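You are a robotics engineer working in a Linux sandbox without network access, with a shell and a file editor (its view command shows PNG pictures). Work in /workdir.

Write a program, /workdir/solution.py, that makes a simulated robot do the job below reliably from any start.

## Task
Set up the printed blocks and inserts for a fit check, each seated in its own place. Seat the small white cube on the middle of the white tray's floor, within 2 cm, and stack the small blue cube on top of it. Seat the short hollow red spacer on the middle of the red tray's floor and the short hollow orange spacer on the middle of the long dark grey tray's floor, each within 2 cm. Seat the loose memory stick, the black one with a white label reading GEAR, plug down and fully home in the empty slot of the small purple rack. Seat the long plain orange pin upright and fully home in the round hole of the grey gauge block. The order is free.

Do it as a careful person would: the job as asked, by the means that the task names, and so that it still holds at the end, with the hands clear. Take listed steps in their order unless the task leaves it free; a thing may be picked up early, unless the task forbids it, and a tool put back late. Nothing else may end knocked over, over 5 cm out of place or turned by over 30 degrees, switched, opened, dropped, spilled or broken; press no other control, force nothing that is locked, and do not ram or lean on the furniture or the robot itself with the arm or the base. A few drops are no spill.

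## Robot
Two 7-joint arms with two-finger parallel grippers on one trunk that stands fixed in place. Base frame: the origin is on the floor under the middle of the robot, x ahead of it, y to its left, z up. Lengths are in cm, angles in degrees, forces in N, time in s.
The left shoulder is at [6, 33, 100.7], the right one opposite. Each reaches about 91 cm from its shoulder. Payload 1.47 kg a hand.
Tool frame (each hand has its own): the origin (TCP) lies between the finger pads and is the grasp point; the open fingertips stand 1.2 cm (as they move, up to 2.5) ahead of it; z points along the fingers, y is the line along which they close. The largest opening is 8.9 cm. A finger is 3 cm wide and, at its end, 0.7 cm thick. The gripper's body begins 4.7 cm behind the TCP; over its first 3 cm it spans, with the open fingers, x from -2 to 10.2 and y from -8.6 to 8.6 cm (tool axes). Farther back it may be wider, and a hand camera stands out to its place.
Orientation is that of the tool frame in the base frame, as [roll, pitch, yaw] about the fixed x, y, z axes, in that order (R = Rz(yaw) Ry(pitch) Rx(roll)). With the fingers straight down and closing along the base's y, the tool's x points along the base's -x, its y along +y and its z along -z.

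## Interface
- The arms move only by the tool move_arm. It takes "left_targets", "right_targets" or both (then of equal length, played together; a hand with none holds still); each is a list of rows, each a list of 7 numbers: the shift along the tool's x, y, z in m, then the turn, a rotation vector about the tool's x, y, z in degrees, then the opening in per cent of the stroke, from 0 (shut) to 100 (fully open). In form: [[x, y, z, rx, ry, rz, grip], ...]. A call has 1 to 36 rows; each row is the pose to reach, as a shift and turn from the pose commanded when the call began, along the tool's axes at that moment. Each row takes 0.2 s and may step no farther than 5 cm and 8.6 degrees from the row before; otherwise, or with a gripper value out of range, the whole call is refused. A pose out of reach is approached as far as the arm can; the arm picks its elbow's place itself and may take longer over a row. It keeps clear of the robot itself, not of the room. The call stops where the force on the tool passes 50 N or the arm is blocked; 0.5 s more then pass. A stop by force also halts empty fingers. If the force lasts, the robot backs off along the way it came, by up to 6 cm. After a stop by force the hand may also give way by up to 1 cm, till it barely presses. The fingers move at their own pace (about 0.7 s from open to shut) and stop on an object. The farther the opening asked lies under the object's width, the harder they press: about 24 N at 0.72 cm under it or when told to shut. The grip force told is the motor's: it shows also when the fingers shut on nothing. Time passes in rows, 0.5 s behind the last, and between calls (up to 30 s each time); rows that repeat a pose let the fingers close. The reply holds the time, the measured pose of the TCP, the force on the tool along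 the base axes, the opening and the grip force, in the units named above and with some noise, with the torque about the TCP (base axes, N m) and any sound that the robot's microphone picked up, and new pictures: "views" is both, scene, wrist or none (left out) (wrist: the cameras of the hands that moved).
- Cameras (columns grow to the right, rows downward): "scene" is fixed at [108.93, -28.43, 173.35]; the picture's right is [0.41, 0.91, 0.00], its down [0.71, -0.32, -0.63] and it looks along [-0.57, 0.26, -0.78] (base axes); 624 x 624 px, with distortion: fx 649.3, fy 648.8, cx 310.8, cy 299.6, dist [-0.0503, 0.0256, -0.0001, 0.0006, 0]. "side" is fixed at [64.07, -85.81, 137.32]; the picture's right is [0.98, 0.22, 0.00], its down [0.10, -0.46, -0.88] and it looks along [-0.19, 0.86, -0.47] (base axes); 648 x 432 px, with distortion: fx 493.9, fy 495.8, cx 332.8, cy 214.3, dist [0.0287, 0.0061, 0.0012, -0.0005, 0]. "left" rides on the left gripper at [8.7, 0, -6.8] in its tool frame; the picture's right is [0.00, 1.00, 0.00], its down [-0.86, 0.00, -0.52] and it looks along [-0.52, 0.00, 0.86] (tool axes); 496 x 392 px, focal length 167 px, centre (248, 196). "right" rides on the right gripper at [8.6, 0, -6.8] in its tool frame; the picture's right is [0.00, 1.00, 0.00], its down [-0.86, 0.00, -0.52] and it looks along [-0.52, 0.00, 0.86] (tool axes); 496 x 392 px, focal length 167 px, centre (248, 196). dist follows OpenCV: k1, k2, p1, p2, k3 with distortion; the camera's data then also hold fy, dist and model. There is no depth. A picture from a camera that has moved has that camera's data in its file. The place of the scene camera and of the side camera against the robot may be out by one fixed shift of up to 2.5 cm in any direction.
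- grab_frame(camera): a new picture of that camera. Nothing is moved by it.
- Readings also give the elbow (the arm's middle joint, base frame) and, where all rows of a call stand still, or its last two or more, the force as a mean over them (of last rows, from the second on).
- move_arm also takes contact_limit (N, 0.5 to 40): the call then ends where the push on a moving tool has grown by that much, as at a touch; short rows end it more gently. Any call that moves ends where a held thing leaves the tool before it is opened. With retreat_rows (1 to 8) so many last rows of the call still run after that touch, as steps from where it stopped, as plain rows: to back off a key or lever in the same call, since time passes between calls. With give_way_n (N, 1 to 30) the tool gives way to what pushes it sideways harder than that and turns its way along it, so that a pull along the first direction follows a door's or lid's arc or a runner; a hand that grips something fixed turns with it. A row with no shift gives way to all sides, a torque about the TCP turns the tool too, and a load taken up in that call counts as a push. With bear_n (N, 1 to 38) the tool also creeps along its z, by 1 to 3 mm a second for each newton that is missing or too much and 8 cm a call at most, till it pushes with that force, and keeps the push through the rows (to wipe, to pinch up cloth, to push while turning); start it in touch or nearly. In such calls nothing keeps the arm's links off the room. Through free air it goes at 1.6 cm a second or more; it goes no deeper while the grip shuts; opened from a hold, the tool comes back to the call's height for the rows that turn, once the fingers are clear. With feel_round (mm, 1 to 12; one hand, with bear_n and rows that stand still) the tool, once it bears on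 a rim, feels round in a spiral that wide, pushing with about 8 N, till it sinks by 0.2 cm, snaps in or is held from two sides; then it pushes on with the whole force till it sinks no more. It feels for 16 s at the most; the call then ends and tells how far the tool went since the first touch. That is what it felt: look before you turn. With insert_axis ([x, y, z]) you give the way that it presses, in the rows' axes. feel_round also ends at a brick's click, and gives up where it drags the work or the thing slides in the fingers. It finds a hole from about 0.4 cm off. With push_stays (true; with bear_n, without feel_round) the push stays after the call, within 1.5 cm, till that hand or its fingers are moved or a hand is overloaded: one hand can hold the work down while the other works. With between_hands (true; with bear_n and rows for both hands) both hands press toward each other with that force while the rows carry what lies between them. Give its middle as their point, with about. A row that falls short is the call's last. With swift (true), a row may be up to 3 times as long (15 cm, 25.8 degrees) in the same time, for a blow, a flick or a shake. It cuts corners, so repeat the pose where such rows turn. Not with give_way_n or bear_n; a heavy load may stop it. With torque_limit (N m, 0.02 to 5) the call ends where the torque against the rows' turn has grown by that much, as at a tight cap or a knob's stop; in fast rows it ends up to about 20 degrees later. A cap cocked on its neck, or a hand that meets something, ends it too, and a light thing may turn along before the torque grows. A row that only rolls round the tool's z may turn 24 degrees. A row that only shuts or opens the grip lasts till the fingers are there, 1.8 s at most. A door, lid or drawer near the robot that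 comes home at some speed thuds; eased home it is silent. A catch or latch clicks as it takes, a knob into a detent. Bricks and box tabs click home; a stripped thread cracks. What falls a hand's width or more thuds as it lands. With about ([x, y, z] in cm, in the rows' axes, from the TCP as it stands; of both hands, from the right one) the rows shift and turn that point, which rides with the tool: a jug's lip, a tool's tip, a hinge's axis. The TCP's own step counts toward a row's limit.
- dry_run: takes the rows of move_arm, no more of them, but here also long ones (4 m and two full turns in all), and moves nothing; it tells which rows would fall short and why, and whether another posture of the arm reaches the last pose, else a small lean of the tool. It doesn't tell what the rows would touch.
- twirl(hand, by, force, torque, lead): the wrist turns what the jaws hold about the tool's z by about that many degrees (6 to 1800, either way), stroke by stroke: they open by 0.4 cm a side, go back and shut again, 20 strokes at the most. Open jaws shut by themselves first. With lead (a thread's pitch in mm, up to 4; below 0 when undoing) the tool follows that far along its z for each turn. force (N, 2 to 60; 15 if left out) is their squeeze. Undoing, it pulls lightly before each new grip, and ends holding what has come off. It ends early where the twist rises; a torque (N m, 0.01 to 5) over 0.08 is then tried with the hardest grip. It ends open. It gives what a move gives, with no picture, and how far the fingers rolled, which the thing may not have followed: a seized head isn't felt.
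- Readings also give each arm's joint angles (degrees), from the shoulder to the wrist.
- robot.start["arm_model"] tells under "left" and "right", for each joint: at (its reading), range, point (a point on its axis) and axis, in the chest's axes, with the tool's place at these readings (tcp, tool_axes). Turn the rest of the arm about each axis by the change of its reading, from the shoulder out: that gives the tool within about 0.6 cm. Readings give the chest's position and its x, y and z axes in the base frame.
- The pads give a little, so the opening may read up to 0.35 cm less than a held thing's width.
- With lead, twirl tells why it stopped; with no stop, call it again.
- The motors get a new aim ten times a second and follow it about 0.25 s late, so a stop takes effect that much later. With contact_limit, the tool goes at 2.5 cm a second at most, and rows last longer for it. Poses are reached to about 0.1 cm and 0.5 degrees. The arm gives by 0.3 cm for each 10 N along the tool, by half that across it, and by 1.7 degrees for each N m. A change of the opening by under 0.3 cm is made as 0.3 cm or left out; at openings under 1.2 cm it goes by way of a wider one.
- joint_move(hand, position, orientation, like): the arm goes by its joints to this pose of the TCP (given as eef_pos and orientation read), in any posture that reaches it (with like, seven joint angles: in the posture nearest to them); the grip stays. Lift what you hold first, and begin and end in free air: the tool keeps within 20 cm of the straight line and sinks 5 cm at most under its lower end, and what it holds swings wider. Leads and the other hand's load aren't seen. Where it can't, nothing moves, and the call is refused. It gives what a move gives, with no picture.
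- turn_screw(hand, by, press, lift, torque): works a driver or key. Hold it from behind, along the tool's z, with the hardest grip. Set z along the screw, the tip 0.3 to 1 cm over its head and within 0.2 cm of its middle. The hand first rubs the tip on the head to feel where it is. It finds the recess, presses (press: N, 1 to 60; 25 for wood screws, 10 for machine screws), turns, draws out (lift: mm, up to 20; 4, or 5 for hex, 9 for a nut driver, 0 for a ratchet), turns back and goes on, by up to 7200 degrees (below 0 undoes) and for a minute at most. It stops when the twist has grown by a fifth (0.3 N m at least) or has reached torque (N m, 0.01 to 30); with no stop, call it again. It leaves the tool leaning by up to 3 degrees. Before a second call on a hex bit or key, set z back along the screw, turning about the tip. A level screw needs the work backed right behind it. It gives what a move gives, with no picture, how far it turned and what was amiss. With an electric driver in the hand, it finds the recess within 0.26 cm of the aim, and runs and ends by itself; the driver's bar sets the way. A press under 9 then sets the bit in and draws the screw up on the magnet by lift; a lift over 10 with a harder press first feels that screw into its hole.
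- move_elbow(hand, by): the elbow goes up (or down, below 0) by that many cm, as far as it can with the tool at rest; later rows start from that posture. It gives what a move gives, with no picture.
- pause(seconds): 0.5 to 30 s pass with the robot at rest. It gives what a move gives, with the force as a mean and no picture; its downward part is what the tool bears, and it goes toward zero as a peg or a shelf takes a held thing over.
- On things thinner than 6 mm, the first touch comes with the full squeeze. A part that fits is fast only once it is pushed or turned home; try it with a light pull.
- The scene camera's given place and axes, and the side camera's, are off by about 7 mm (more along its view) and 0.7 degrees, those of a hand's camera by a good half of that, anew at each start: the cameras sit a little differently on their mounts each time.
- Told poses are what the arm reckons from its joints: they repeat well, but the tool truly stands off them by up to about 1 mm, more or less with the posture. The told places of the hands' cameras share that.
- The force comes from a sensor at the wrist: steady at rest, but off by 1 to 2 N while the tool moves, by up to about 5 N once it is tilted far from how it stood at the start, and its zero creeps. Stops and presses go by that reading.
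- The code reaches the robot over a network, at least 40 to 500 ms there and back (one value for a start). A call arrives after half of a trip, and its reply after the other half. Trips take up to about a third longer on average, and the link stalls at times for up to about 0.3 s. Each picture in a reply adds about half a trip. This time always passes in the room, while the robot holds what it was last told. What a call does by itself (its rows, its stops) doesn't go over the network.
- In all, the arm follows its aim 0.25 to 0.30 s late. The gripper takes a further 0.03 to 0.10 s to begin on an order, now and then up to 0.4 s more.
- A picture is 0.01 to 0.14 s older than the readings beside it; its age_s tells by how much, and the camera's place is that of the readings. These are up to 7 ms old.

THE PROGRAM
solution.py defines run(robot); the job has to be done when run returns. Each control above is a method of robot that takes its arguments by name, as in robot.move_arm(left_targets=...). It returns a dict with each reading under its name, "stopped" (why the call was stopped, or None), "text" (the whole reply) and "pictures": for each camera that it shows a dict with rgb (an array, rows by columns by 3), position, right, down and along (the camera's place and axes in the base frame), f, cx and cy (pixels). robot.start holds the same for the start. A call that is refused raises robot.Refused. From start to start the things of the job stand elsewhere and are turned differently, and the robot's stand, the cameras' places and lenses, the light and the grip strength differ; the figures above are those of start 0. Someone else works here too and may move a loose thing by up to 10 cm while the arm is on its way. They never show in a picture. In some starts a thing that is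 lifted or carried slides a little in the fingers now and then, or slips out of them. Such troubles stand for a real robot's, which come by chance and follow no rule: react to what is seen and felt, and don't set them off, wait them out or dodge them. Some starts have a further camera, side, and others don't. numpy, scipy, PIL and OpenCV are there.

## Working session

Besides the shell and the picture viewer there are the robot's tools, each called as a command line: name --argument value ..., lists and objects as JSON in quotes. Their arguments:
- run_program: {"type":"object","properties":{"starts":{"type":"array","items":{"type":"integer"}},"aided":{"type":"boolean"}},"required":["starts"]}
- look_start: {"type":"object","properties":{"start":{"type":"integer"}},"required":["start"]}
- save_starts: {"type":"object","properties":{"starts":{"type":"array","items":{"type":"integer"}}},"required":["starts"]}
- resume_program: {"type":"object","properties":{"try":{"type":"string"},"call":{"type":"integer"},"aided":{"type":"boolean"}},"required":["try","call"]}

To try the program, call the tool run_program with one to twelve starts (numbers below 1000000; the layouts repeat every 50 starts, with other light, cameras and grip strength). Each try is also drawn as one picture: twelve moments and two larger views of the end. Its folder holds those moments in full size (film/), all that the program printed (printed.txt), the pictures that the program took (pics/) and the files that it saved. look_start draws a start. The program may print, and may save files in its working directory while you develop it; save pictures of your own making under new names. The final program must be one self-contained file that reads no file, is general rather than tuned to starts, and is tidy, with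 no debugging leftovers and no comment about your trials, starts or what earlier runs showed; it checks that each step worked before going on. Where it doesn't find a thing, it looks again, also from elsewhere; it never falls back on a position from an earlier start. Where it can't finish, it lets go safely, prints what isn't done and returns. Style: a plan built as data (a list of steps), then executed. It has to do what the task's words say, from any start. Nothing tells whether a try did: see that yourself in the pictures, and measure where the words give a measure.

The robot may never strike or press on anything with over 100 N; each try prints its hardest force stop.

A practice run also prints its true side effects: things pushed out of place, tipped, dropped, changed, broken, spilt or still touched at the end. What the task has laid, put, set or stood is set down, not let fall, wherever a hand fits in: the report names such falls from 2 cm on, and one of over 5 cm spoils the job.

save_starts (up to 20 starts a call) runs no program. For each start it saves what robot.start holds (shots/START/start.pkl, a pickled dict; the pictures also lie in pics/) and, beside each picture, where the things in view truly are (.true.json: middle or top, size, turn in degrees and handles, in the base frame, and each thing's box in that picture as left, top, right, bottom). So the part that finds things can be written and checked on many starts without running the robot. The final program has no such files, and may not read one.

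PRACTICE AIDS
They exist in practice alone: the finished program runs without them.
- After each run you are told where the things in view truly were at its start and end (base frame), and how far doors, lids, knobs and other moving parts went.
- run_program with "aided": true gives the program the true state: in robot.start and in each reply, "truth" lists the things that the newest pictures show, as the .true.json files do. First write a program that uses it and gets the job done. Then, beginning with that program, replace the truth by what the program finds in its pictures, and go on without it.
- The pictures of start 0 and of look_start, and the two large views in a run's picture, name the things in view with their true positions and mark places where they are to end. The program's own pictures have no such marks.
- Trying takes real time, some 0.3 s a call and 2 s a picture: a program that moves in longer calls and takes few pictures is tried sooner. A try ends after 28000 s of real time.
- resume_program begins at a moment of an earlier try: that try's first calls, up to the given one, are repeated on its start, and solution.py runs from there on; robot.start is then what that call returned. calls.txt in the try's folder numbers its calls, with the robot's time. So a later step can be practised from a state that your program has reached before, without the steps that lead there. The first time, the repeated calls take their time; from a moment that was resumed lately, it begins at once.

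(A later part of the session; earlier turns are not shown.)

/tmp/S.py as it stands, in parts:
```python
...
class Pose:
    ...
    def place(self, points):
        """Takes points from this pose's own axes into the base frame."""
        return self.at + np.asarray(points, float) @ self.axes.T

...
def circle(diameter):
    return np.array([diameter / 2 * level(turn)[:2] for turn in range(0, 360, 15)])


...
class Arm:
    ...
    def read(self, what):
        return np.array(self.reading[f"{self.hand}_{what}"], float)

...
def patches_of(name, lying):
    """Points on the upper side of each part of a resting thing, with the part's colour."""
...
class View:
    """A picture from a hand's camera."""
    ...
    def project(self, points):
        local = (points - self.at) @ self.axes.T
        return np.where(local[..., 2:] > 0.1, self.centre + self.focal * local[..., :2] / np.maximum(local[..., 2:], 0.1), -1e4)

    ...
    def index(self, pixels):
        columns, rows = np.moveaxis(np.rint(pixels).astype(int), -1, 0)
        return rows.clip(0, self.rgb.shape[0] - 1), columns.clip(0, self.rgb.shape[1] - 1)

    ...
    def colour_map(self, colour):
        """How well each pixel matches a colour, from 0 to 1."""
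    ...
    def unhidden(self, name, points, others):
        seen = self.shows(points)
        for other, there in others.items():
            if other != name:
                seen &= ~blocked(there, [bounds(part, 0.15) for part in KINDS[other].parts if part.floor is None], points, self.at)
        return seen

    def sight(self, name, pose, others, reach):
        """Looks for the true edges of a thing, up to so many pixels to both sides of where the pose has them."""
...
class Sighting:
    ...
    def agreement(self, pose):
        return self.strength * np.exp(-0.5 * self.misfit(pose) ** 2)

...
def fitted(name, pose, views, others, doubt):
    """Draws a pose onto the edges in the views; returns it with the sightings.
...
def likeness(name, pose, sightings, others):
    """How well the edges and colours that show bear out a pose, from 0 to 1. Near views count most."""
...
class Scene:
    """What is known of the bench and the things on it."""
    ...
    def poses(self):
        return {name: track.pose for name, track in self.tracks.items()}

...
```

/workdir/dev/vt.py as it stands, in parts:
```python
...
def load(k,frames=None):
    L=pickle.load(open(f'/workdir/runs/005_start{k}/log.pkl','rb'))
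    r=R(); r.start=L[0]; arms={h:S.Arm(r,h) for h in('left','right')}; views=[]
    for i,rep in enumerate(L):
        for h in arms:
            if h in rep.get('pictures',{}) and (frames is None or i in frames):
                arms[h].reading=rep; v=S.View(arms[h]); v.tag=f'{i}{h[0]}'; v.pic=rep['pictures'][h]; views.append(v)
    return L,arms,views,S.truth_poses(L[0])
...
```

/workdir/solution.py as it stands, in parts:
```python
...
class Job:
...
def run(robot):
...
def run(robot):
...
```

```bash
cd /workdir; cat parts/d_job.py; cat dev/wrap_tail.py dev/build.sh
```

```text
# --------------------------------------------------------------------------------------- planning

HOVER = 7.0                         # a hand looks from this high over where it takes a thing
SKIM = 0.2                          # the fingers stay this far over what a lying thing rests on
PLAY = (1.1, 0.7, 0.3)              # gaps to choose from between each finger and the thing
ANY_HEADING = tuple(range(0, 360, 15))


@dataclass(frozen=True)
class Goal:
    """The poses, all equally good, in which a thing may end."""
    poses: list
    depth: float = 0.0              # how far it then is down a hole


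@dataclass(frozen=True)
class Route:
    """One way for one arm to bring a thing to its goal."""
    arm: Arm
    pick: Pose
    opening: float
    hold: Pose
    end: Pose
    cost: float


def same_poses(kind, pose):
    """The poses that describe a resting thing just as well."""
    if pose.lying:
        return [pose, replace(pose, heading=pose.heading + 180, lean=-pose.lean if kind.period else pose.lean)]
    return [replace(pose, heading=pose.heading + turn) for turn in range(0, 360, kind.period or 15)]


def grasps(kind, pose, stand_up):
    """Yields hand poses that take a thing where it rests, each with the hold that it gives."""
    for way in same_poses(kind, pose):
        for lean in () if stand_up and way.lean < 0 else (45, 50, 55) if stand_up else (0, 15, 30, 40):
            sin, cos = np.sin(np.radians(lean)), np.cos(np.radians(lean))
            up = (SKIM if way.lying else kind.bare) + FINGER_HALF_WIDTH * sin - kind.half_height(way.lean)
            ahead = kind.size[2] / 2 - kind.bare - FINGER_HALF_WIDTH * cos if stand_up else 1.1 * sin
            tips = Pose(way.at + ahead * level(way.heading) + [0, 0, up], way.heading, lean)
            hand = tips.moved(FINGER_TIP * tips.axes[:, 2])
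            yield hand, Pose(hand.local(way.at), 0, way.lean - lean)


def tightness(terrain, name, pose, hand, play, depth=0.0):
    """How cramped a hand is with its fingers about a resting thing; infinite if either does not fit there."""
    kind = KINDS[name]
    body = pose.raised(depth + 0.3).place(np.vstack([kind.corners * [0.6, 0.6, 1], [0, 0, -kind.size[2] / 2]]))
    room = terrain.room(hand.place(hand_points(kind.size[1] + 2 * play)))
    return 0.6 / room if room and (body[:, 2] > terrain.heights[cells(body)]).all() else np.inf


def endings(terrain, arm, name, hold, goal):
    """The poses of a goal in which an arm can leave a thing from this hold, with their costs, best first."""
    found = []
    for pose in goal.poses:
        hand = pose.carrier(hold)
        strain = max(arm.strain(hand), arm.strain(hand.raised(HOVER + goal.depth)))
        if strain < np.inf and abs(hand.lean) < 65:
            found.append((strain + tightness(terrain, name, pose, hand, PLAY[-1], goal.depth), pose))
    return sorted((entry for entry in found if entry[0] < np.inf), key=lambda entry: entry[0])


def routes(terrain, arms, name, start, goal):
    """The ways to bring a thing from where it rests to a goal with one grip, best first."""
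    kind, found, ends = KINDS[name], [], {}
    stand_up = start.lying and not goal.poses[0].lying
    liked_lean = 50 if stand_up else 10 if goal.depth else 30
    for pick, hold in grasps(kind, start, stand_up):
        for arm in arms:
            cost = max(arm.strain(pick), arm.strain(pick.raised(HOVER))) + abs(pick.lean - liked_lean) / 20
            if cost == np.inf:
                continue
            tight, play = min((tightness(terrain, name, start, pick, play) + 0.5 / play, play) for play in PLAY)
            if tight == np.inf:
                continue
            if (arm, hold.lean) not in ends:
                ends[arm, hold.lean] = endings(terrain, arm, name, hold, goal)[:2]
            hand = arm.unwound(pick)
            cost += tight + min(0.8, abs(hand.heading - arm.pose.heading) / 60 + abs(hand.lean - arm.pose.lean) / 30
                                + np.linalg.norm(hand.at - arm.pose.at) / 50)
            found += [Route(arm, hand, kind.size[1] + 2 * play, hold, end, cost + more) for more, end in ends[arm, hold.lean]]
    return sorted(found, key=lambda route: route.cost)


def way(terrain, arm, start, target, points):
    """The stops on the way to a pose: up as far as these points of the hand need, across, and down."""
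    target = arm.unwound(target)
    stops = [start, target]
    if any(arm.strain(pose) == np.inf for pose in start.way_to(target, 3, 8)):
        outward = [(pose.at - arm.shoulder) * [1, 1, 0] for pose in stops]
        stops[1:1] = [pose.moved(out * min(0, 48 / np.linalg.norm(out) - 1)) for pose, out in zip(stops, outward)]
    passed = [start] + [pose for a, b in zip(stops, stops[1:]) for pose in a.way_to(b, 1.5, 5)]
    height = max(pose.at[2] + terrain.lift_needed(pose.place(points)) for pose in passed)
    stops = [start] + [pose.raised(max(0, height - pose.at[2])) for pose in stops] + [target]
    return [b for a, b in zip(stops, stops[1:]) if len(a.way_to(b, 0.1, 0.5)) > 1]


def outline_of(opening, name=None, hold=None):
    """Points all round a hand and what it holds."""
    if name is None:
        return hand_points(opening)
    return np.vstack([hand_points(KINDS[name].size[1]), hold.place(KINDS[name].corners)])


# ---------------------------------------------------------------------------------------- the job

# Where the hands look from at first: ahead, aside and over the bench, heading (the left hand's) and lean.
SURVEY = [(44, 32, 26, -90, 20), (36, 24, 26, 0, 35)]
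# Where they look for a thing that is lost, once its last place has shown nothing.
SWEEP = [(x, y) for y in (0, -25, 25, -48, 48) for x in (42, 62)]
# Where a plug is tried, across and along the slot from where that was seen.
TAPS = sorted(((0.18 * i, 0.22 * j) for i in range(-3, 4) for j in range(-1, 2)), key=lambda tap: np.hypot(tap[0], 1.5 * tap[1]))


@dataclass(frozen=True)
class Load:
    arm: Arm
    name: str
    hold: Pose


class Job:
    def __init__(self, robot):
        self.arms = [Arm(robot, "left"), Arm(robot, "right")]
        self.first_views = [View(arm) for arm in self.arms]
        self.scene = Scene(self.arms, self.first_views)
        self.load = None

    # Moving about

    def outline(self, arm):
        if self.load and self.load.arm is arm:
            return outline_of(0, self.load.name, self.load.hold)
        return outline_of(arm.opening)

    def clear_pose(self, arm, pose):
        """This pose, raised till the hand is well clear of everything."""
        return pose.raised(max(0, self.scene.terrain().lift_needed(pose.place(self.outline(arm)))))

    def travel(self, arm, target):
        for stop in way(self.scene.terrain(), arm, arm.pose, target, self.outline(arm)):
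            arm.move(stop)

    def park(self, arm):
        spot = Pose(arm.shoulder * [1, 1, 0] + [21, 19 * arm.side, self.scene.bench + 30], 0, 10)
        if np.linalg.norm(arm.pose.at - spot.at) > 3:
            self.travel(arm, spot)
            arm.untangle()

    def make_way_for(self, arm):
        for other in self.arms:
            if other is not arm:
                self.park(other)

    # Looking

    def look(self, arm):
        view = arm.look()
        self.scene.balance([view])
        return view

    def update(self, name, views):
        held = {self.load.name: self.load.arm.pose.carried(self.load.hold)} if self.load else {}
        self.scene.update(name, views, held)
        return name in self.scene.tracks

    def inspect(self, point, turn=0):
        """Takes a close view of a point on the bench, with whichever hand suits; None if neither gets there."""
        options = []
        for arm in self.arms:
            heading = arm.bearing(point) + turn * -arm.side
            for lean, back in ((30, 3), (10, -3), (40, 10), (45, 20)):
                eye = Pose(np.array([*point[:2], self.scene.bench + 23]) - back * level(heading), heading, lean)
                hand = eye.moved(-eye.axes @ CAMERA)
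                options.append((arm.strain(hand) + abs(back - 3) / 5 + np.linalg.norm(hand.at - arm.pose.at) / 40, arm, hand))
        for cost, arm, hand in sorted(options, key=lambda option: option[0]):
            if cost < np.inf:
                self.make_way_for(arm)
                hand = self.clear_pose(arm, hand)
                if arm.can_follow(way(self.scene.terrain(), arm, arm.pose, hand, self.outline(arm))):
                    self.travel(arm, hand)
                    return self.look(arm)
        return None

    def survey(self):
        views = list(self.first_views)
        for ahead, aside, height, heading, lean in SURVEY:
            for arm in self.arms:
                arm.move(Pose(np.array([ahead, aside * arm.side, self.scene.bench + height]), heading * arm.side, lean))
                views.append(arm.look())
        self.scene.calibrate(views)
        self.scene.discover([name for name, kind in KINDS.items() if kind.bare is None], views)
        for name in ("gauge", "rack"):
            if name in self.scene.tracks and (view := self.inspect(self.scene.poses[name].at)):
                views.append(view)
        self.scene.discover([name for name in KINDS if name not in self.scene.tracks], views)

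    def locate(self, name):
        """The pose of a thing; if that is not known, looks for it, first where it was last and then everywhere."""
        last = self.scene.last.get(name)
        lookouts = [(last.at, turn) for turn in (0, 60, -45) if last] + [(point, 0) for point in SWEEP]
        views = []
        for point, turn in lookouts:
            if name not in self.scene.tracks and (view := self.inspect(point, turn)):
                views = [*views[-2:], view]
                self.update(name, views)
        if name not in self.scene.tracks:
            raise Mishap(f"the {name} is nowhere to be seen")
        return self.scene.poses[name]

    # Choosing how to move a thing

    def route(self, name, goal):
        """The best route that its arm can really follow from where it is, or None."""
        terrain, around = self.scene.terrain(without=[name]), self.scene.terrain()
        for route in routes(terrain, self.arms, name, self.locate(name), goal)[:16]:
            arm, end = route.arm, route.end.carrier(route.hold)
            self.make_way_for(arm)
            there = way(around, arm, arm.pose, route.pick.raised(HOVER), outline_of(OPEN))
            onward = way(terrain, arm, route.pick, end, outline_of(0, name, route.hold))
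            if arm.can_follow([*there, route.pick, *onward]):
                return route
        return None

    def spare_goal(self, name):
        """Any roomy spot on the bench."""
        kind = KINDS[name]
        return Goal([Pose(spot + [0, 0, kind.half_height(kind.leans[0])], heading, kind.leans[0])
                     for spot in self.scene.free_spots(name) for heading in ANY_HEADING])

    def relay(self, name, goal):
        """A place on the bench that a thing can be brought to and from which it can go on to its goal, or None."""
        kind, start, terrain = KINDS[name], self.locate(name), self.scene.terrain(without=[name])
        rests = [(0, 0)] * (0 in kind.leans) + [(heading, 90) for heading in (-30, 0, 30)] * start.lying
        found = []
        for spot in self.scene.free_spots(name):
            for heading, lean in rests:
                rest = Pose(spot + [0, 0, kind.half_height(lean)], heading, lean)
                there = Goal(same_poses(kind, rest) if lean else [replace(rest, heading=turn) for turn in ANY_HEADING])
                if (first := routes(terrain, self.arms, name, start, there)) and (then := routes(terrain, self.arms, name, rest, goal)):
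                    found.append((first[0].cost + then[0].cost, there))
        return next((there for _, there in sorted(found, key=lambda entry: entry[0])[:4] if self.route(name, there)), None)

    def blocker(self, name, goal):
        """A loose thing without which this one could be brought to its goal, or None."""
        start = self.locate(name)
        loose = [other for other in self.scene.tracks if other != name and KINDS[other].bare]
        if routes(self.scene.terrain(without=[name]), self.arms, name, start, goal):
            return None
        return next((other for other in loose if routes(self.scene.terrain(without=[name, other]), self.arms, name, start, goal)), None)

    def prepare(self, name, goal):
        """Sees to it that one grip will do: by a fresh posture, by handing the thing on over the bench, or by making room."""
        if self.route(name, goal):
            return
        for arm in self.arms:
            self.park(arm)
        if self.route(name, goal):
            return
        if there := self.relay(name, goal):
            self.fetch(name, there)
            self.set_down(lambda: there)
        elif other := self.blocker(name, goal):
            aside = self.spare_goal(other)
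            self.fetch(other, aside)
            self.set_down(lambda: aside)

    # Taking and leaving

    def fetch(self, name, goal):
        """Picks a thing up, in a hold that suits the goal, once a look from over it has shown where it is."""
        seen_by = None
        for _ in range(5):
            route = self.route(name, goal)
            if route is None:
                raise Mishap(f"no grip on the {name} suits")
            arm, hover = route.arm, self.clear_pose(route.arm, route.pick.raised(HOVER))
            if seen_by is arm and len(arm.pose.way_to(hover, 2.5, 10)) == 1:
                return self.take(name, route)
            self.travel(arm, hover)
            seen_by = arm if self.update(name, [self.look(arm)]) else None
        raise Mishap(f"the {name} does not stay put")

    def take(self, name, route):
        arm, lying = route.arm, self.scene.poses[name].lying
        arm.opening = route.opening
        arm.move(route.pick.raised(arm.pose.at[2] - route.pick.at[2]))
        self.scene.forget(name)
        touch = arm.lower(route.pick, past=SKIM + 0.4 if lying else 0)
        if touch is not None and touch > 0.4:
            raise Mishap(f"the fingers met something over the {name}")
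        if touch is not None or lying:
            arm.move(route.pick.raised(0 if touch is None else touch + SKIM))
        arm.grip(0)
        if not arm.holds(name):
            raise Mishap(f"the fingers did not close on the {name}")
        self.load = Load(arm, name, route.hold)
        arm.rise(1.5)

    def bring(self, goal_of, base=None):
        """Carries the load over its goal, checking its hold and its base there; returns its pose to be and the hand's."""
        arm, name = self.load.arm, self.load.name
        looked_at = None
        for _ in range(5):
            goal = goal_of()
            found = endings(self.scene.terrain(), arm, name, self.load.hold, goal)
            if not found:
                raise Mishap(f"the {name} cannot be left at its goal")
            _, end = min(found, key=lambda entry: entry[0] + min(abs(wrap(entry[1].heading - arm.pose.heading)) / 30, 0.8))
            hand = arm.unwound(end.carrier(self.load.hold))
            over = hand.raised(goal.depth + 2)
            self.make_way_for(arm)
            if looked_at and len(looked_at.way_to(over, 1.5, 10)) == 1:
                self.travel(arm, over)
                return end, hand
            self.travel(arm, self.clear_pose(arm, over.moved(-3.5 * level(over.heading) * (over.lean > -10))))
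            view = self.look(arm)
            self.load = replace(self.load, hold=self.scene.hold_seen(name, self.load.hold, view))
            looked_at = over if base is None or self.update(base, [view]) else None
        raise Mishap(f"the {name} could not be lined up")

    def release(self, end):
        """Lets go of the load, which rests in about this pose, and checks it from above."""
        arm, name = self.load.arm, self.load.name
        if not arm.holds(name):
            raise Mishap(f"the {name} is no longer in the fingers")
        self.scene.last[name] = replace(end, at=np.array([*arm.pose.carried(self.load.hold).at[:2], end.at[2]]))
        arm.grip(KINDS[name].size[1] + 2 * PLAY[-1])
        self.load = None
        arm.rise(HOVER)
        arm.grip(OPEN)
        self.update(name, [self.look(arm)])

    def set_down(self, goal_of, base=None):
        """Lowers the load till it stands, and lets go."""
        end, hand = self.bring(goal_of, base)
        touch = self.load.arm.lower(hand, past=0.8)
        if touch is None or touch > 1.0:
            raise Mishap(f"the {self.load.name} did not touch down where it should")
        self.release(end)

    def push_home(self, end):
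        arm = self.load.arm
        arm.lower(arm.pose, past=0.6, force=8)
        self.release(end)

    def tap_in(self, goal_of, base):
        """Tries the slot with light taps, at the likeliest places first, and pushes the load home."""
        end, hand = self.bring(goal_of, base)
        arm, depth = self.load.arm, goal_of().depth
        for across, along in TAPS:
            aim = hand.moved(across * level(hand.heading) + along * level(hand.heading + 90))
            arm.move(aim.raised(depth + 0.5))
            touch = arm.lower(aim, past=0.6, slow=depth + 0.5)
            if touch is None or not arm.holds(self.load.name):
                break
            if touch < depth / 2:
                return self.push_home(end)
            arm.rise(0.5)
        raise Mishap(f"the {self.load.name} found no way into the {base}")

    def feel_in(self, goal_of, base):
        """Lets the load feel its way into the hole, and pushes it home."""
        end, hand = self.bring(goal_of, base)
        arm, depth = self.load.arm, goal_of().depth
        touch = arm.lower(hand, past=0.6, slow=depth + 0.7)
        if touch is not None and touch > 0.4 and arm.holds(self.load.name):
            arm.stand(3, bear_n=10, feel_round=4, insert_axis=(-arm.tool_axes[2]).tolist())
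        if arm.pose.at[2] > hand.at[2] + 0.6:
            raise Mishap(f"the {self.load.name} did not go down the {base}")
        self.push_home(end)

    def still_held(self):
        """Checks the load, if there is one; if it is gone, notes where it should have come down."""
        if self.load:
            arm, name = self.load.arm, self.load.name
            arm.stand(2)
            if not arm.holds(name):
                lean = KINDS[name].leans[0]
                self.scene.last[name] = Pose(np.array([*arm.pose.at[:2], self.scene.bench + KINDS[name].half_height(lean)]), 0, lean)
                self.load = None
        return self.load is not None

    def recover(self):
        """Puts down what is still held, and leaves the hands open and clear of the bench."""
        for _ in range(2):
            if self.still_held():
                with suppress(Mishap):
                    self.load.arm.rise(4)
                    aside = self.spare_goal(self.load.name)
                    self.set_down(lambda: aside)
        for arm in self.arms:
            if self.still_held() and self.load.arm is arm:
                arm.lower(arm.pose.raised(self.scene.bench + FINGER_TIP - arm.pose.at[2]))
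                self.load = None
            if arm.opening < OPEN:
                arm.grip(max(arm.opening, float(arm.read("grip_width")) + 2 * PLAY[-1]))
                arm.rise(max(0, self.scene.bench + 15 - arm.pose.at[2]))
                arm.grip(OPEN)

    # Steps

    def goal(self, step):
        base = self.locate(step.base)
        at = base.place(step.spot) + [0, 0, KINDS[step.thing].half_height(0) - step.depth]
        return Goal([Pose(at, base.heading + turn) for turn in step.turns], step.depth)

    def done(self, step):
        if step.thing not in self.scene.tracks or step.base not in self.scene.tracks:
            return False
        pose = self.scene.poses[step.thing]
        miss = pose.at - self.goal(step).poses[0].at
        return np.hypot(*miss[:2]) < step.within and abs(miss[2]) < 0.3 and not pose.lying

    def perform(self, step):
        self.locate(step.thing)
        goal = self.goal(step)
        if self.done(step):
            return
        self.prepare(step.thing, goal)
        self.fetch(step.thing, goal)
        try:
            step.seat(self, lambda: self.goal(step), step.base)
        except Mishap:
            if not self.still_held():
                raise
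            self.load.arm.rise(step.depth + 2)
            step.seat(self, lambda: self.goal(step), step.base)

    def attempt(self, step):
        for _ in range(4):
            if self.done(step):
                return
            try:
                self.perform(step)
            except Mishap as mishap:
                print(f"{step.thing}: {mishap}")
                with suppress(Mishap):
                    self.recover()

    def review(self, step):
        """Looks once more at a thing in its place."""
        if self.done(step) and (view := self.inspect(self.scene.poses[step.thing].at)):
            self.update(step.base, [view])
            self.update(step.thing, [view])


@dataclass(frozen=True)
class Step:
    thing: str
    base: str                       # what it is to stand on or in
    spot: tuple                     # where on that, in the base's own axes
    seat: Callable
    within: float                   # how far off the spot it may be found to count as done
    depth: float = 0.0              # how far it goes down a hole there
    turns: tuple = ANY_HEADING      # the headings that it may have against its base


def tray_middle(name):
    return 0, 0, KINDS[name].parts[0].floor


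PLAN = [
    Step("white cube", "white tray", tray_middle("white tray"), Job.set_down, within=1.2),
    Step("blue cube", "white cube", (0, 0, 1), Job.set_down, within=0.6),
    Step("red spacer", "red tray", tray_middle("red tray"), Job.set_down, within=1.2),
    Step("orange spacer", "dark tray", tray_middle("dark tray"), Job.set_down, within=1.2),
    Step("stick", "rack", (*SLOT, 0.7), Job.tap_in, within=0.8, depth=1.0, turns=(0, 180)),
    Step("pin", "gauge", (0, 0, 1.75), Job.feel_in, within=0.6, depth=3.0),
]


def run(robot):
    job = Job(robot)
    with suppress(Mishap):
        job.survey()
    for _ in range(3):
        for step in PLAN:
            if all(job.done(earlier) for earlier in PLAN if earlier.thing == step.base):
                job.attempt(step)
        for step in PLAN:
            with suppress(Mishap):
                job.review(step)
        if all(job.done(step) for step in PLAN):
            break
    for arm in job.arms:
        with suppress(Mishap):
            job.park(arm)
    undone = [step.thing for step in PLAN if not job.done(step)]
    print(f"Not done: {', '.join(undone)}." if undone else "Everything is seated.")


# ---- development wrapper
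_run=run
_T=[]
def _note(*a): _T.append('%d '%len(_spy.log)+' '.join(str(x) for x in a))
def _fmt(p): return 'None' if p is None else '(%.2f %.2f %.2f h%.0f l%.0f)'%(*p.at,p.heading,p.lean)
class _Spy:
    def __init__(s,robot): s._r=robot; s.start=robot.start; s.Refused=robot.Refused; s.log=[('start',{},robot.start)]
    def __getattr__(s,n):
        f=getattr(s._r,n)
        def g(**kw):
            r=f(**kw); s.log.append((n,kw,r)); return r
        return g
def _trace(cls,name,show):
    f=getattr(cls,name)
    def g(self,*a,**k):
        try: r=f(self,*a,**k)
        except Mishap as m:
            if not getattr(m,'told',0): _note('MISHAP',name,m); m.told=1
            raise
        t=show(self,r,*a)
        if t: _note(name,t)
        return r
    setattr(cls,name,g)
_B=[]
_trace(Scene,'best',lambda s,r,n,*a:_B.append('%.2f'%r[0]))
def _up(s,r,n,views,*a):
    t='%s %s %s n=%d'%(n,'/'.join(_B[-2:]),_fmt(s.poses.get(n)),len(s.tracks[n].sightings) if n in s.tracks else 0); _B.clear(); return t
_trace(Scene,'update',_up)
_trace(Scene,'discover',lambda s,r,names,v:'bench %.2f '%s.bench+' '.join(n+':'+b for n,b in zip(names,_B[-len(names):])))
_trace(Scene,'hold_seen',lambda s,r,n,h,v:'%s %s -> %s'%(n,_fmt(h),_fmt(r)) if r is not h else '')
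_trace(Arm,'lower',lambda s,r,*a:'%s %s'%(s.hand,r if r is None else round(r,2)))
_trace(Job,'take',lambda s,r,n,route:'%s %s %s open %.1f'%(n,route.arm.hand,_fmt(route.pick),route.opening))
_trace(Job,'bring',lambda s,r,*a:'%s hand %s bench %.2f'%(_fmt(r[0]),_fmt(r[1]),s.scene.bench))
_trace(Job,'relay',lambda s,r,n,g:'%s %s'%(n,r and _fmt(r.poses[0])))
_trace(Job,'blocker',lambda s,r,n,g:'%s %s'%(n,r))
_trace(Job,'route',lambda s,r,n,g:'' if r else n+' none')
for _n in ('perform','recover','review','survey','set_down','tap_in','feel_in'): _trace(Job,_n,lambda *a:'')
def run(robot):
    import pickle,traceback,time
    global _spy
    _spy=_Spy(robot); t0=time.process_time()
    try: _run(_spy)
    except Exception: print(traceback.format_exc()[-900:]); _note(traceback.format_exc())
    finally:
        pickle.dump(_spy.log,open('log.pkl','wb')); _note('cpu %.0f'%(time.process_time()-t0)); open('trace.txt','w').write('\n'.join(_T)+'\n')
cd /workdir; cat parts/a_geometry.py parts/b_arm.py parts/c_vision.py parts/c_scene.py parts/d_job.py > prog.py
if [ "$1" = final ]; then cp prog.py solution.py; else cat prog.py dev/wrap_tail.py > solution.py; fi
python3 -c "import solution" && wc -l prog.py
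```

```bash
cd /workdir; head -30 runs/008_start6/trace.txt; ls runs/008_start6 runs/008_start6/pics | head -70; python3 dev/timeline.py runs/008_start6 | tail -20; cat dev/vt.py
```

```text
9 discover bench 90.09 white tray:0.78 red tray:0.82 dark tray:0.88 gauge:0.55 rack:0.62
16 discover bench 90.12 pin:0.77 stick:0.74 white cube:0.65 blue cube:0.72 red spacer:0.81 orange spacer:0.78
21 update white cube 0.50/0.50 (46.70 4.20 91.13 h4 l0) n=7
24 lower right None
26 take white cube right (46.01 4.16 93.34 h4 l30) open 4.2
27 MISHAP bring stopped in row 2 (right hand): the held thing left the tool; the commanded pose is now the measured one
34 update white cube 0.86/0.86 (45.70 4.32 91.13 h7 l0) n=1
38 update white cube 0.48/0.47 (45.67 4.31 91.13 h7 l0) n=2
41 lower right None
43 take white cube right (44.98 4.23 93.35 h7 l30) open 4.2
45 MISHAP bring stopped in row 9 (right hand): the held thing left the tool; the commanded pose is now the measured one
52 update white cube 0.34/0.64 (56.17 -5.47 91.13 h67 l0) n=1
56 update white cube 0.70/0.71 (56.19 -5.45 91.13 h67 l0) n=2
59 lower right None
61 take white cube right (55.91 -6.10 93.35 h67 l30) open 3.4
65 update white tray 0.79/0.65 (73.00 -8.50 91.62 h0 l0) n=9
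68 bring (73.00 -8.50 91.47 h15 l0) hand (72.33 -8.68 93.69 h15 l30) bench 90.12
69 lower right 0.05
73 update white cube 0.68/0.67 (73.07 -8.56 91.47 h15 l0) n=1
77 update blue cube 0.64/0.64 (59.72 -9.71 91.11 h-34 l0) n=7
80 lower right None
82 take blue cube right (59.33 -10.29 93.33 h56 l30) open 4.2
86 update white cube 0.94/0.94 (73.08 -8.56 91.46 h15 l0) n=2
87 bring (73.08 -8.56 93.46 h45 l0) hand (72.58 -9.06 95.68 h45 l30) bench 90.11
88 lower right 0.06
92 update blue cube 0.69/0.67 (73.08 -8.53 93.46 h45 l0) n=1
96 update red spacer 0.80/0.80 (54.62 -33.12 91.12 h14 l0) n=7
99 lower right None
101 take red spacer right (53.95 -32.92 93.33 h-16 l30) open 4.6
104 update red tray 0.89/0.89 (61.89 -46.59 91.87 h175 l0) n=4
runs/008_start6:
calls.txt
film
film.png
log.pkl
pics
printed.txt
solution.py
trace.txt

runs/008_start6/pics:
000_left.json
000_left.png
000_right.json
000_right.png
000_scene.json
000_scene.png
000_side.json
000_side.png
002_left.json
002_left.png
005_right.json
005_right.png
007_left.json
007_left.png
010_right.json
010_right.png
015_left.json
015_left.png
019_left.json
019_left.png
026_right.json
026_right.png
042_right.json
042_right.png
047_right.json
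047_right.png
064_right.json
064_right.png
069_right.json
069_right.png
080_right.json
080_right.png
089_right.json
089_right.png
094_right.json
094_right.png
104_right.json
104_right.png
112_right.json
112_right.png
116_right.json
116_right.png
125_right.json
125_right.png
133_right.json
133_right.png
140_left.json
140_left.png
150_left.json
150_left.png
158_left.json
158_left.png
163_left.json
163_left.png
175_left.json
175_left.png
184_left.json
184_left.png
== runs/008_start6
26 right t 72.0 stopped in row 2 (right hand): the held thing left the tool; the comma [46.   4.2 99.1] {}
26   moved W [46.7  4.1 92.5] -> [45.6  4.3 91. ] yaw 97.0 tilt 0 hand right [46.   4.2 99.1]
44 right t 100.4 stopped in row 9 (right hand): the held thing left the tool; the comma [65.4 -7.6 99.2] {}
44   moved W [45.6  4.3 96.8] -> [56.2 -5.5 91. ] yaw 67.0 tilt 90 hand right [65.4 -7.6 99.2]
68 right t 138.6 stopped in row 20 (right hand): the force on the tool changed by as mu [72.3 -8.7 93.7] {}
87 right t 170.7 stopped in row 20 (right hand): the force on the tool changed by as mu [72.6 -9.  95.7] {}
106 right t 204.3 stopped in row 20 (right hand): the force on the tool changed by as mu [ 61.2 -46.3  93.7] {}
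128 left t 251.3 stopped in row 20 (left hand): the force on the tool changed by as muc [62.6 30.7 93.7] {}
139 left t 272.0 stopped in row 32 (left hand): the force on the tool changed by as muc [51.8  2.  96.2] {}
150 left t 297.1 stopped in row 25 (left hand): the force on the tool changed by as muc [ 52.4 -18.3  95.3] {}
lowest elbow 116.31
import sys,pickle,time,types,numpy as np,cv2
np.set_printoptions(precision=2,suppress=True,linewidth=220)
S=types.ModuleType('S'); sys.modules['S']=S
src=''.join(open('/workdir/parts/'+f).read() for f in ('a_geometry.py','b_arm.py','c_vision.py'))
import os
if os.path.exists('/workdir/parts/c_scene.py'): src+=open('/workdir/parts/c_scene.py').read()
src+=open('/workdir/parts/c_truth.py').read().split('class Scene')[0]
open('/tmp/S.py','w').write(src); exec(compile(src,'/tmp/S.py','exec'),S.__dict__)
class R: pass
def load(k,frames=None):
    L=pickle.load(open(f'/workdir/runs/005_start{k}/log.pkl','rb'))
    r=R(); r.start=L[0]; arms={h:S.Arm(r,h) for h in('left','right')}; views=[]
    for i,rep in enumerate(L):
        for h in arms:
            if h in rep.get('pictures',{}) and (frames is None or i in frames):
                arms[h].reading=rep; v=S.View(arms[h]); v.tag=f'{i}{h[0]}'; v.pic=rep['pictures'][h]; views.append(v)
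    return L,arms,views,S.truth_poses(L[0])
def draw(view,poses,sc=3,names=None,sight=None):
    im=cv2.resize(view.rgb[:,:,::-1].astype(np.uint8),None,fx=sc,fy=sc,interpolation=cv2.INTER_CUBIC)
    for n,p in poses.items():
        if names and n not in names: continue
        sg=view.sight(n,p,poses,1.5)
        if not sg: continue
        px=view.project(p.place(sg.points))
        for q in px: cv2.circle(im,tuple(np.int32(np.rint(((q+0.5)*sc-0.5)*16))),14,(0,255,0),-1,cv2.LINE_AA,4)
    return im
def crop(im,view,at,half,sc):
    u,v=np.int32((view.project(np.array(at))+0.5)*sc); im=cv2.copyMakeBorder(im,2000,2000,2000,2000,0) 
    u=np.clip(u,-1000,im.shape[1]-3000);v=np.clip(v,-1000,im.shape[0]-3000)
    return im[v+2000-half:v+2000+half,u+2000-half:u+2000+half].copy()
def bundle(arms,views,poses,sched=(8,6,4,3,2,1.5,1.5)):
    tracks=[S.Track(n,p) for n,p in poses.items()]; rise=0
    for reach in sched:
        ps={t.name:t.pose for t in tracks}
        for t in tracks:
            t.sightings={v:s for v in views if len((s:=v.sight(t.name,t.pose,ps,reach)).points)>8}
        rise+=S.adjust(tracks,list(arms.values()),spread=max(0.5,reach/3))
    return tracks,rise
```

View /workdir/runs/008_start6/pics/184_left.png

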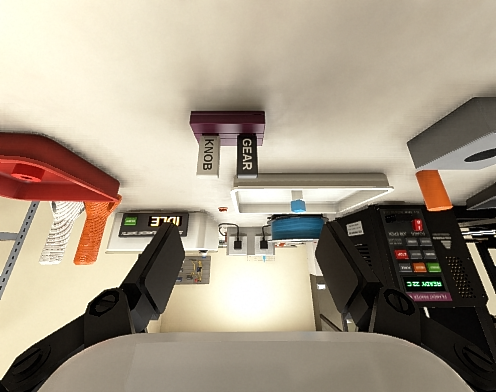

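View /workdir/runs/008_start6/pics/175_left.png

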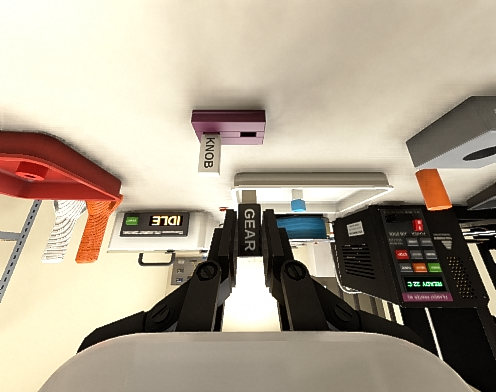

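```bash
cd /workdir; cat > dev/rp.py <<'EOF'
"""replay(run_dir, upto, src=None) -> (module, job): runs the run's own program on its log until call `upto` has been answered and the next is asked."""
import sys,pickle,types,numpy as np,cv2
np.set_printoptions(precision=2,suppress=True,linewidth=220)
class Stop(BaseException): pass
class Refused(Exception): pass
class Fake:
    Refused=Refused
    def __init__(s,log,upto): s.log=log; s.start=log[0][2]; s.i=1; s.upto=upto
    def __getattr__(s,n):
        def g(**kw):
            if s.i>=min(s.upto+1,len(s.log)): raise Stop()
            name,_,r=s.log[s.i]
            if name!=n: print('diverged at',s.i,name,n); raise Stop()
            s.i+=1
            if isinstance(r,Exception): raise Refused(str(r))
            return r
        return g
def module(src):
    S=types.ModuleType('S'); sys.modules['S']=S
    code=open(src).read().split('# ---- development wrapper')[0]
    open('/tmp/S.py','w').write(code); exec(compile(code,'/tmp/S.py','exec'),S.__dict__); return S
def replay(run,upto=10**9,src=None,patch=None):
    S=module(src or run+'/solution.py'); log=pickle.load(open(run+'/log.pkl','rb'))
    fake=Fake(log,upto); jobs=[]; init=S.Job.__init__
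    def i2(self,robot): jobs.append(self); init(self,robot)
    S.Job.__init__=i2; S.VIEWS=[]; vinit=S.View.__init__
    def v2(self,arm,*a,**k): vinit(self,arm,*a,**k); self.call=fake.i-1; self.raw=arm.reading['pictures'][arm.hand]['rgb']; S.VIEWS.append(self)
    S.View.__init__=v2; S.fake=fake
    if patch: patch(S)
    try: S.run(fake)
    except Stop: pass
    return S,jobs[0],log
def draw(S,view,poses,names=None,sc=3,others=None):
    im=cv2.resize(np.ascontiguousarray(view.raw[:,:,::-1]).astype(np.uint8),None,fx=sc,fy=sc,interpolation=cv2.INTER_CUBIC)
    for n,p in poses.items():
        if names and n not in names: continue
        sg=view.sight(n,p,others if others is not None else poses,1.5)
        if not sg: continue
        px=view.project(p.place(sg.points))
        for q,a in zip(px,sg.agreement(p)): cv2.circle(im,tuple(np.int32(np.rint(((q+0.5)*sc-0.5)*16))),18,(0,int(255*a),int(255*(1-a))),-1,cv2.LINE_AA,4)
    return im
def crop(im,view,at,half,sc):
    u,v=np.int32((view.project(np.array(at))+0.5)*sc); im=cv2.copyMakeBorder(im,2000,2000,2000,2000,0)
    u=np.clip(u,-1000,im.shape[1]-3000);v=np.clip(v,-1000,im.shape[0]-3000)
    return im[v+2000-half:v+2000+half,u+2000-half:u+2000+half].copy()
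def fmt(p): return 'None' if p is None else '(%.2f %.2f %.2f h%.0f l%.0f)'%(*p.at,p.heading,p.lean)
EOF
cat > /tmp/a.py <<'EOF'
import sys; sys.path.insert(0,'dev')
from rp import *
def patch(S):
    up=S.Scene.update
    def u(self,name,views,load=None):
        if S.fake.i>155:
            e=self.last[name]; print(fmt(e))
            others=self.poses
            p,sg=S.fitted(name,e,views,others,S.RESTING); print(fmt(p),sg[0].agreement(p).mean(),len(sg[0].points), S.likeness(name,p,sg,others))
            v=views[0]
            for points,colour in S.patches_of(name,False):
                pts=p.place(points); print(colour,v.unhidden(name,pts,others),v.colour_map(colour)[v.index(v.project(pts))], v.rgb[v.index(v.project(pts))], v.bench_colour)
            cv2.imwrite('/tmp/o.png',np.hstack([crop(draw(S,v,{**others,name:q},sc=6),v,e.at,300,6) for q in (e,p)]))
            raise Stop()
        up(self,name,views,load)
    S.Scene.update=u
replay('runs/008_start6',patch=patch)
EOF
python3 /tmp/a.py
```

```text
white cube: stopped in row 2 (right hand): the held thing left the tool; the commanded pose is now the measured one
white cube: stopped in row 9 (right hand): the held thing left the tool; the commanded pose is now the measured one
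(55.00 -18.33 93.00 h180 l0)
(54.78 -18.41 93.00 h179 l0) 0.6989408111296694 50 0.1073034367401211
black [ True  True  True  True] [0.55 0.2  0.17 0.3 ] [[134.8  131.8  127.7 ]
 [158.52 152.08 140.23]
 [160.59 155.06 141.34]
 [142.77 140.46 136.52]] [204.96 193.56 173.6 ]
steel [ True  True  True  True] [0. 0. 0. 0.] [[16.82  8.3   8.47]
 [10.73  5.52  5.23]
 [10.34  5.1   4.28]
 [17.52  7.3   7.48]] [204.96 193.56 173.6 ]
```

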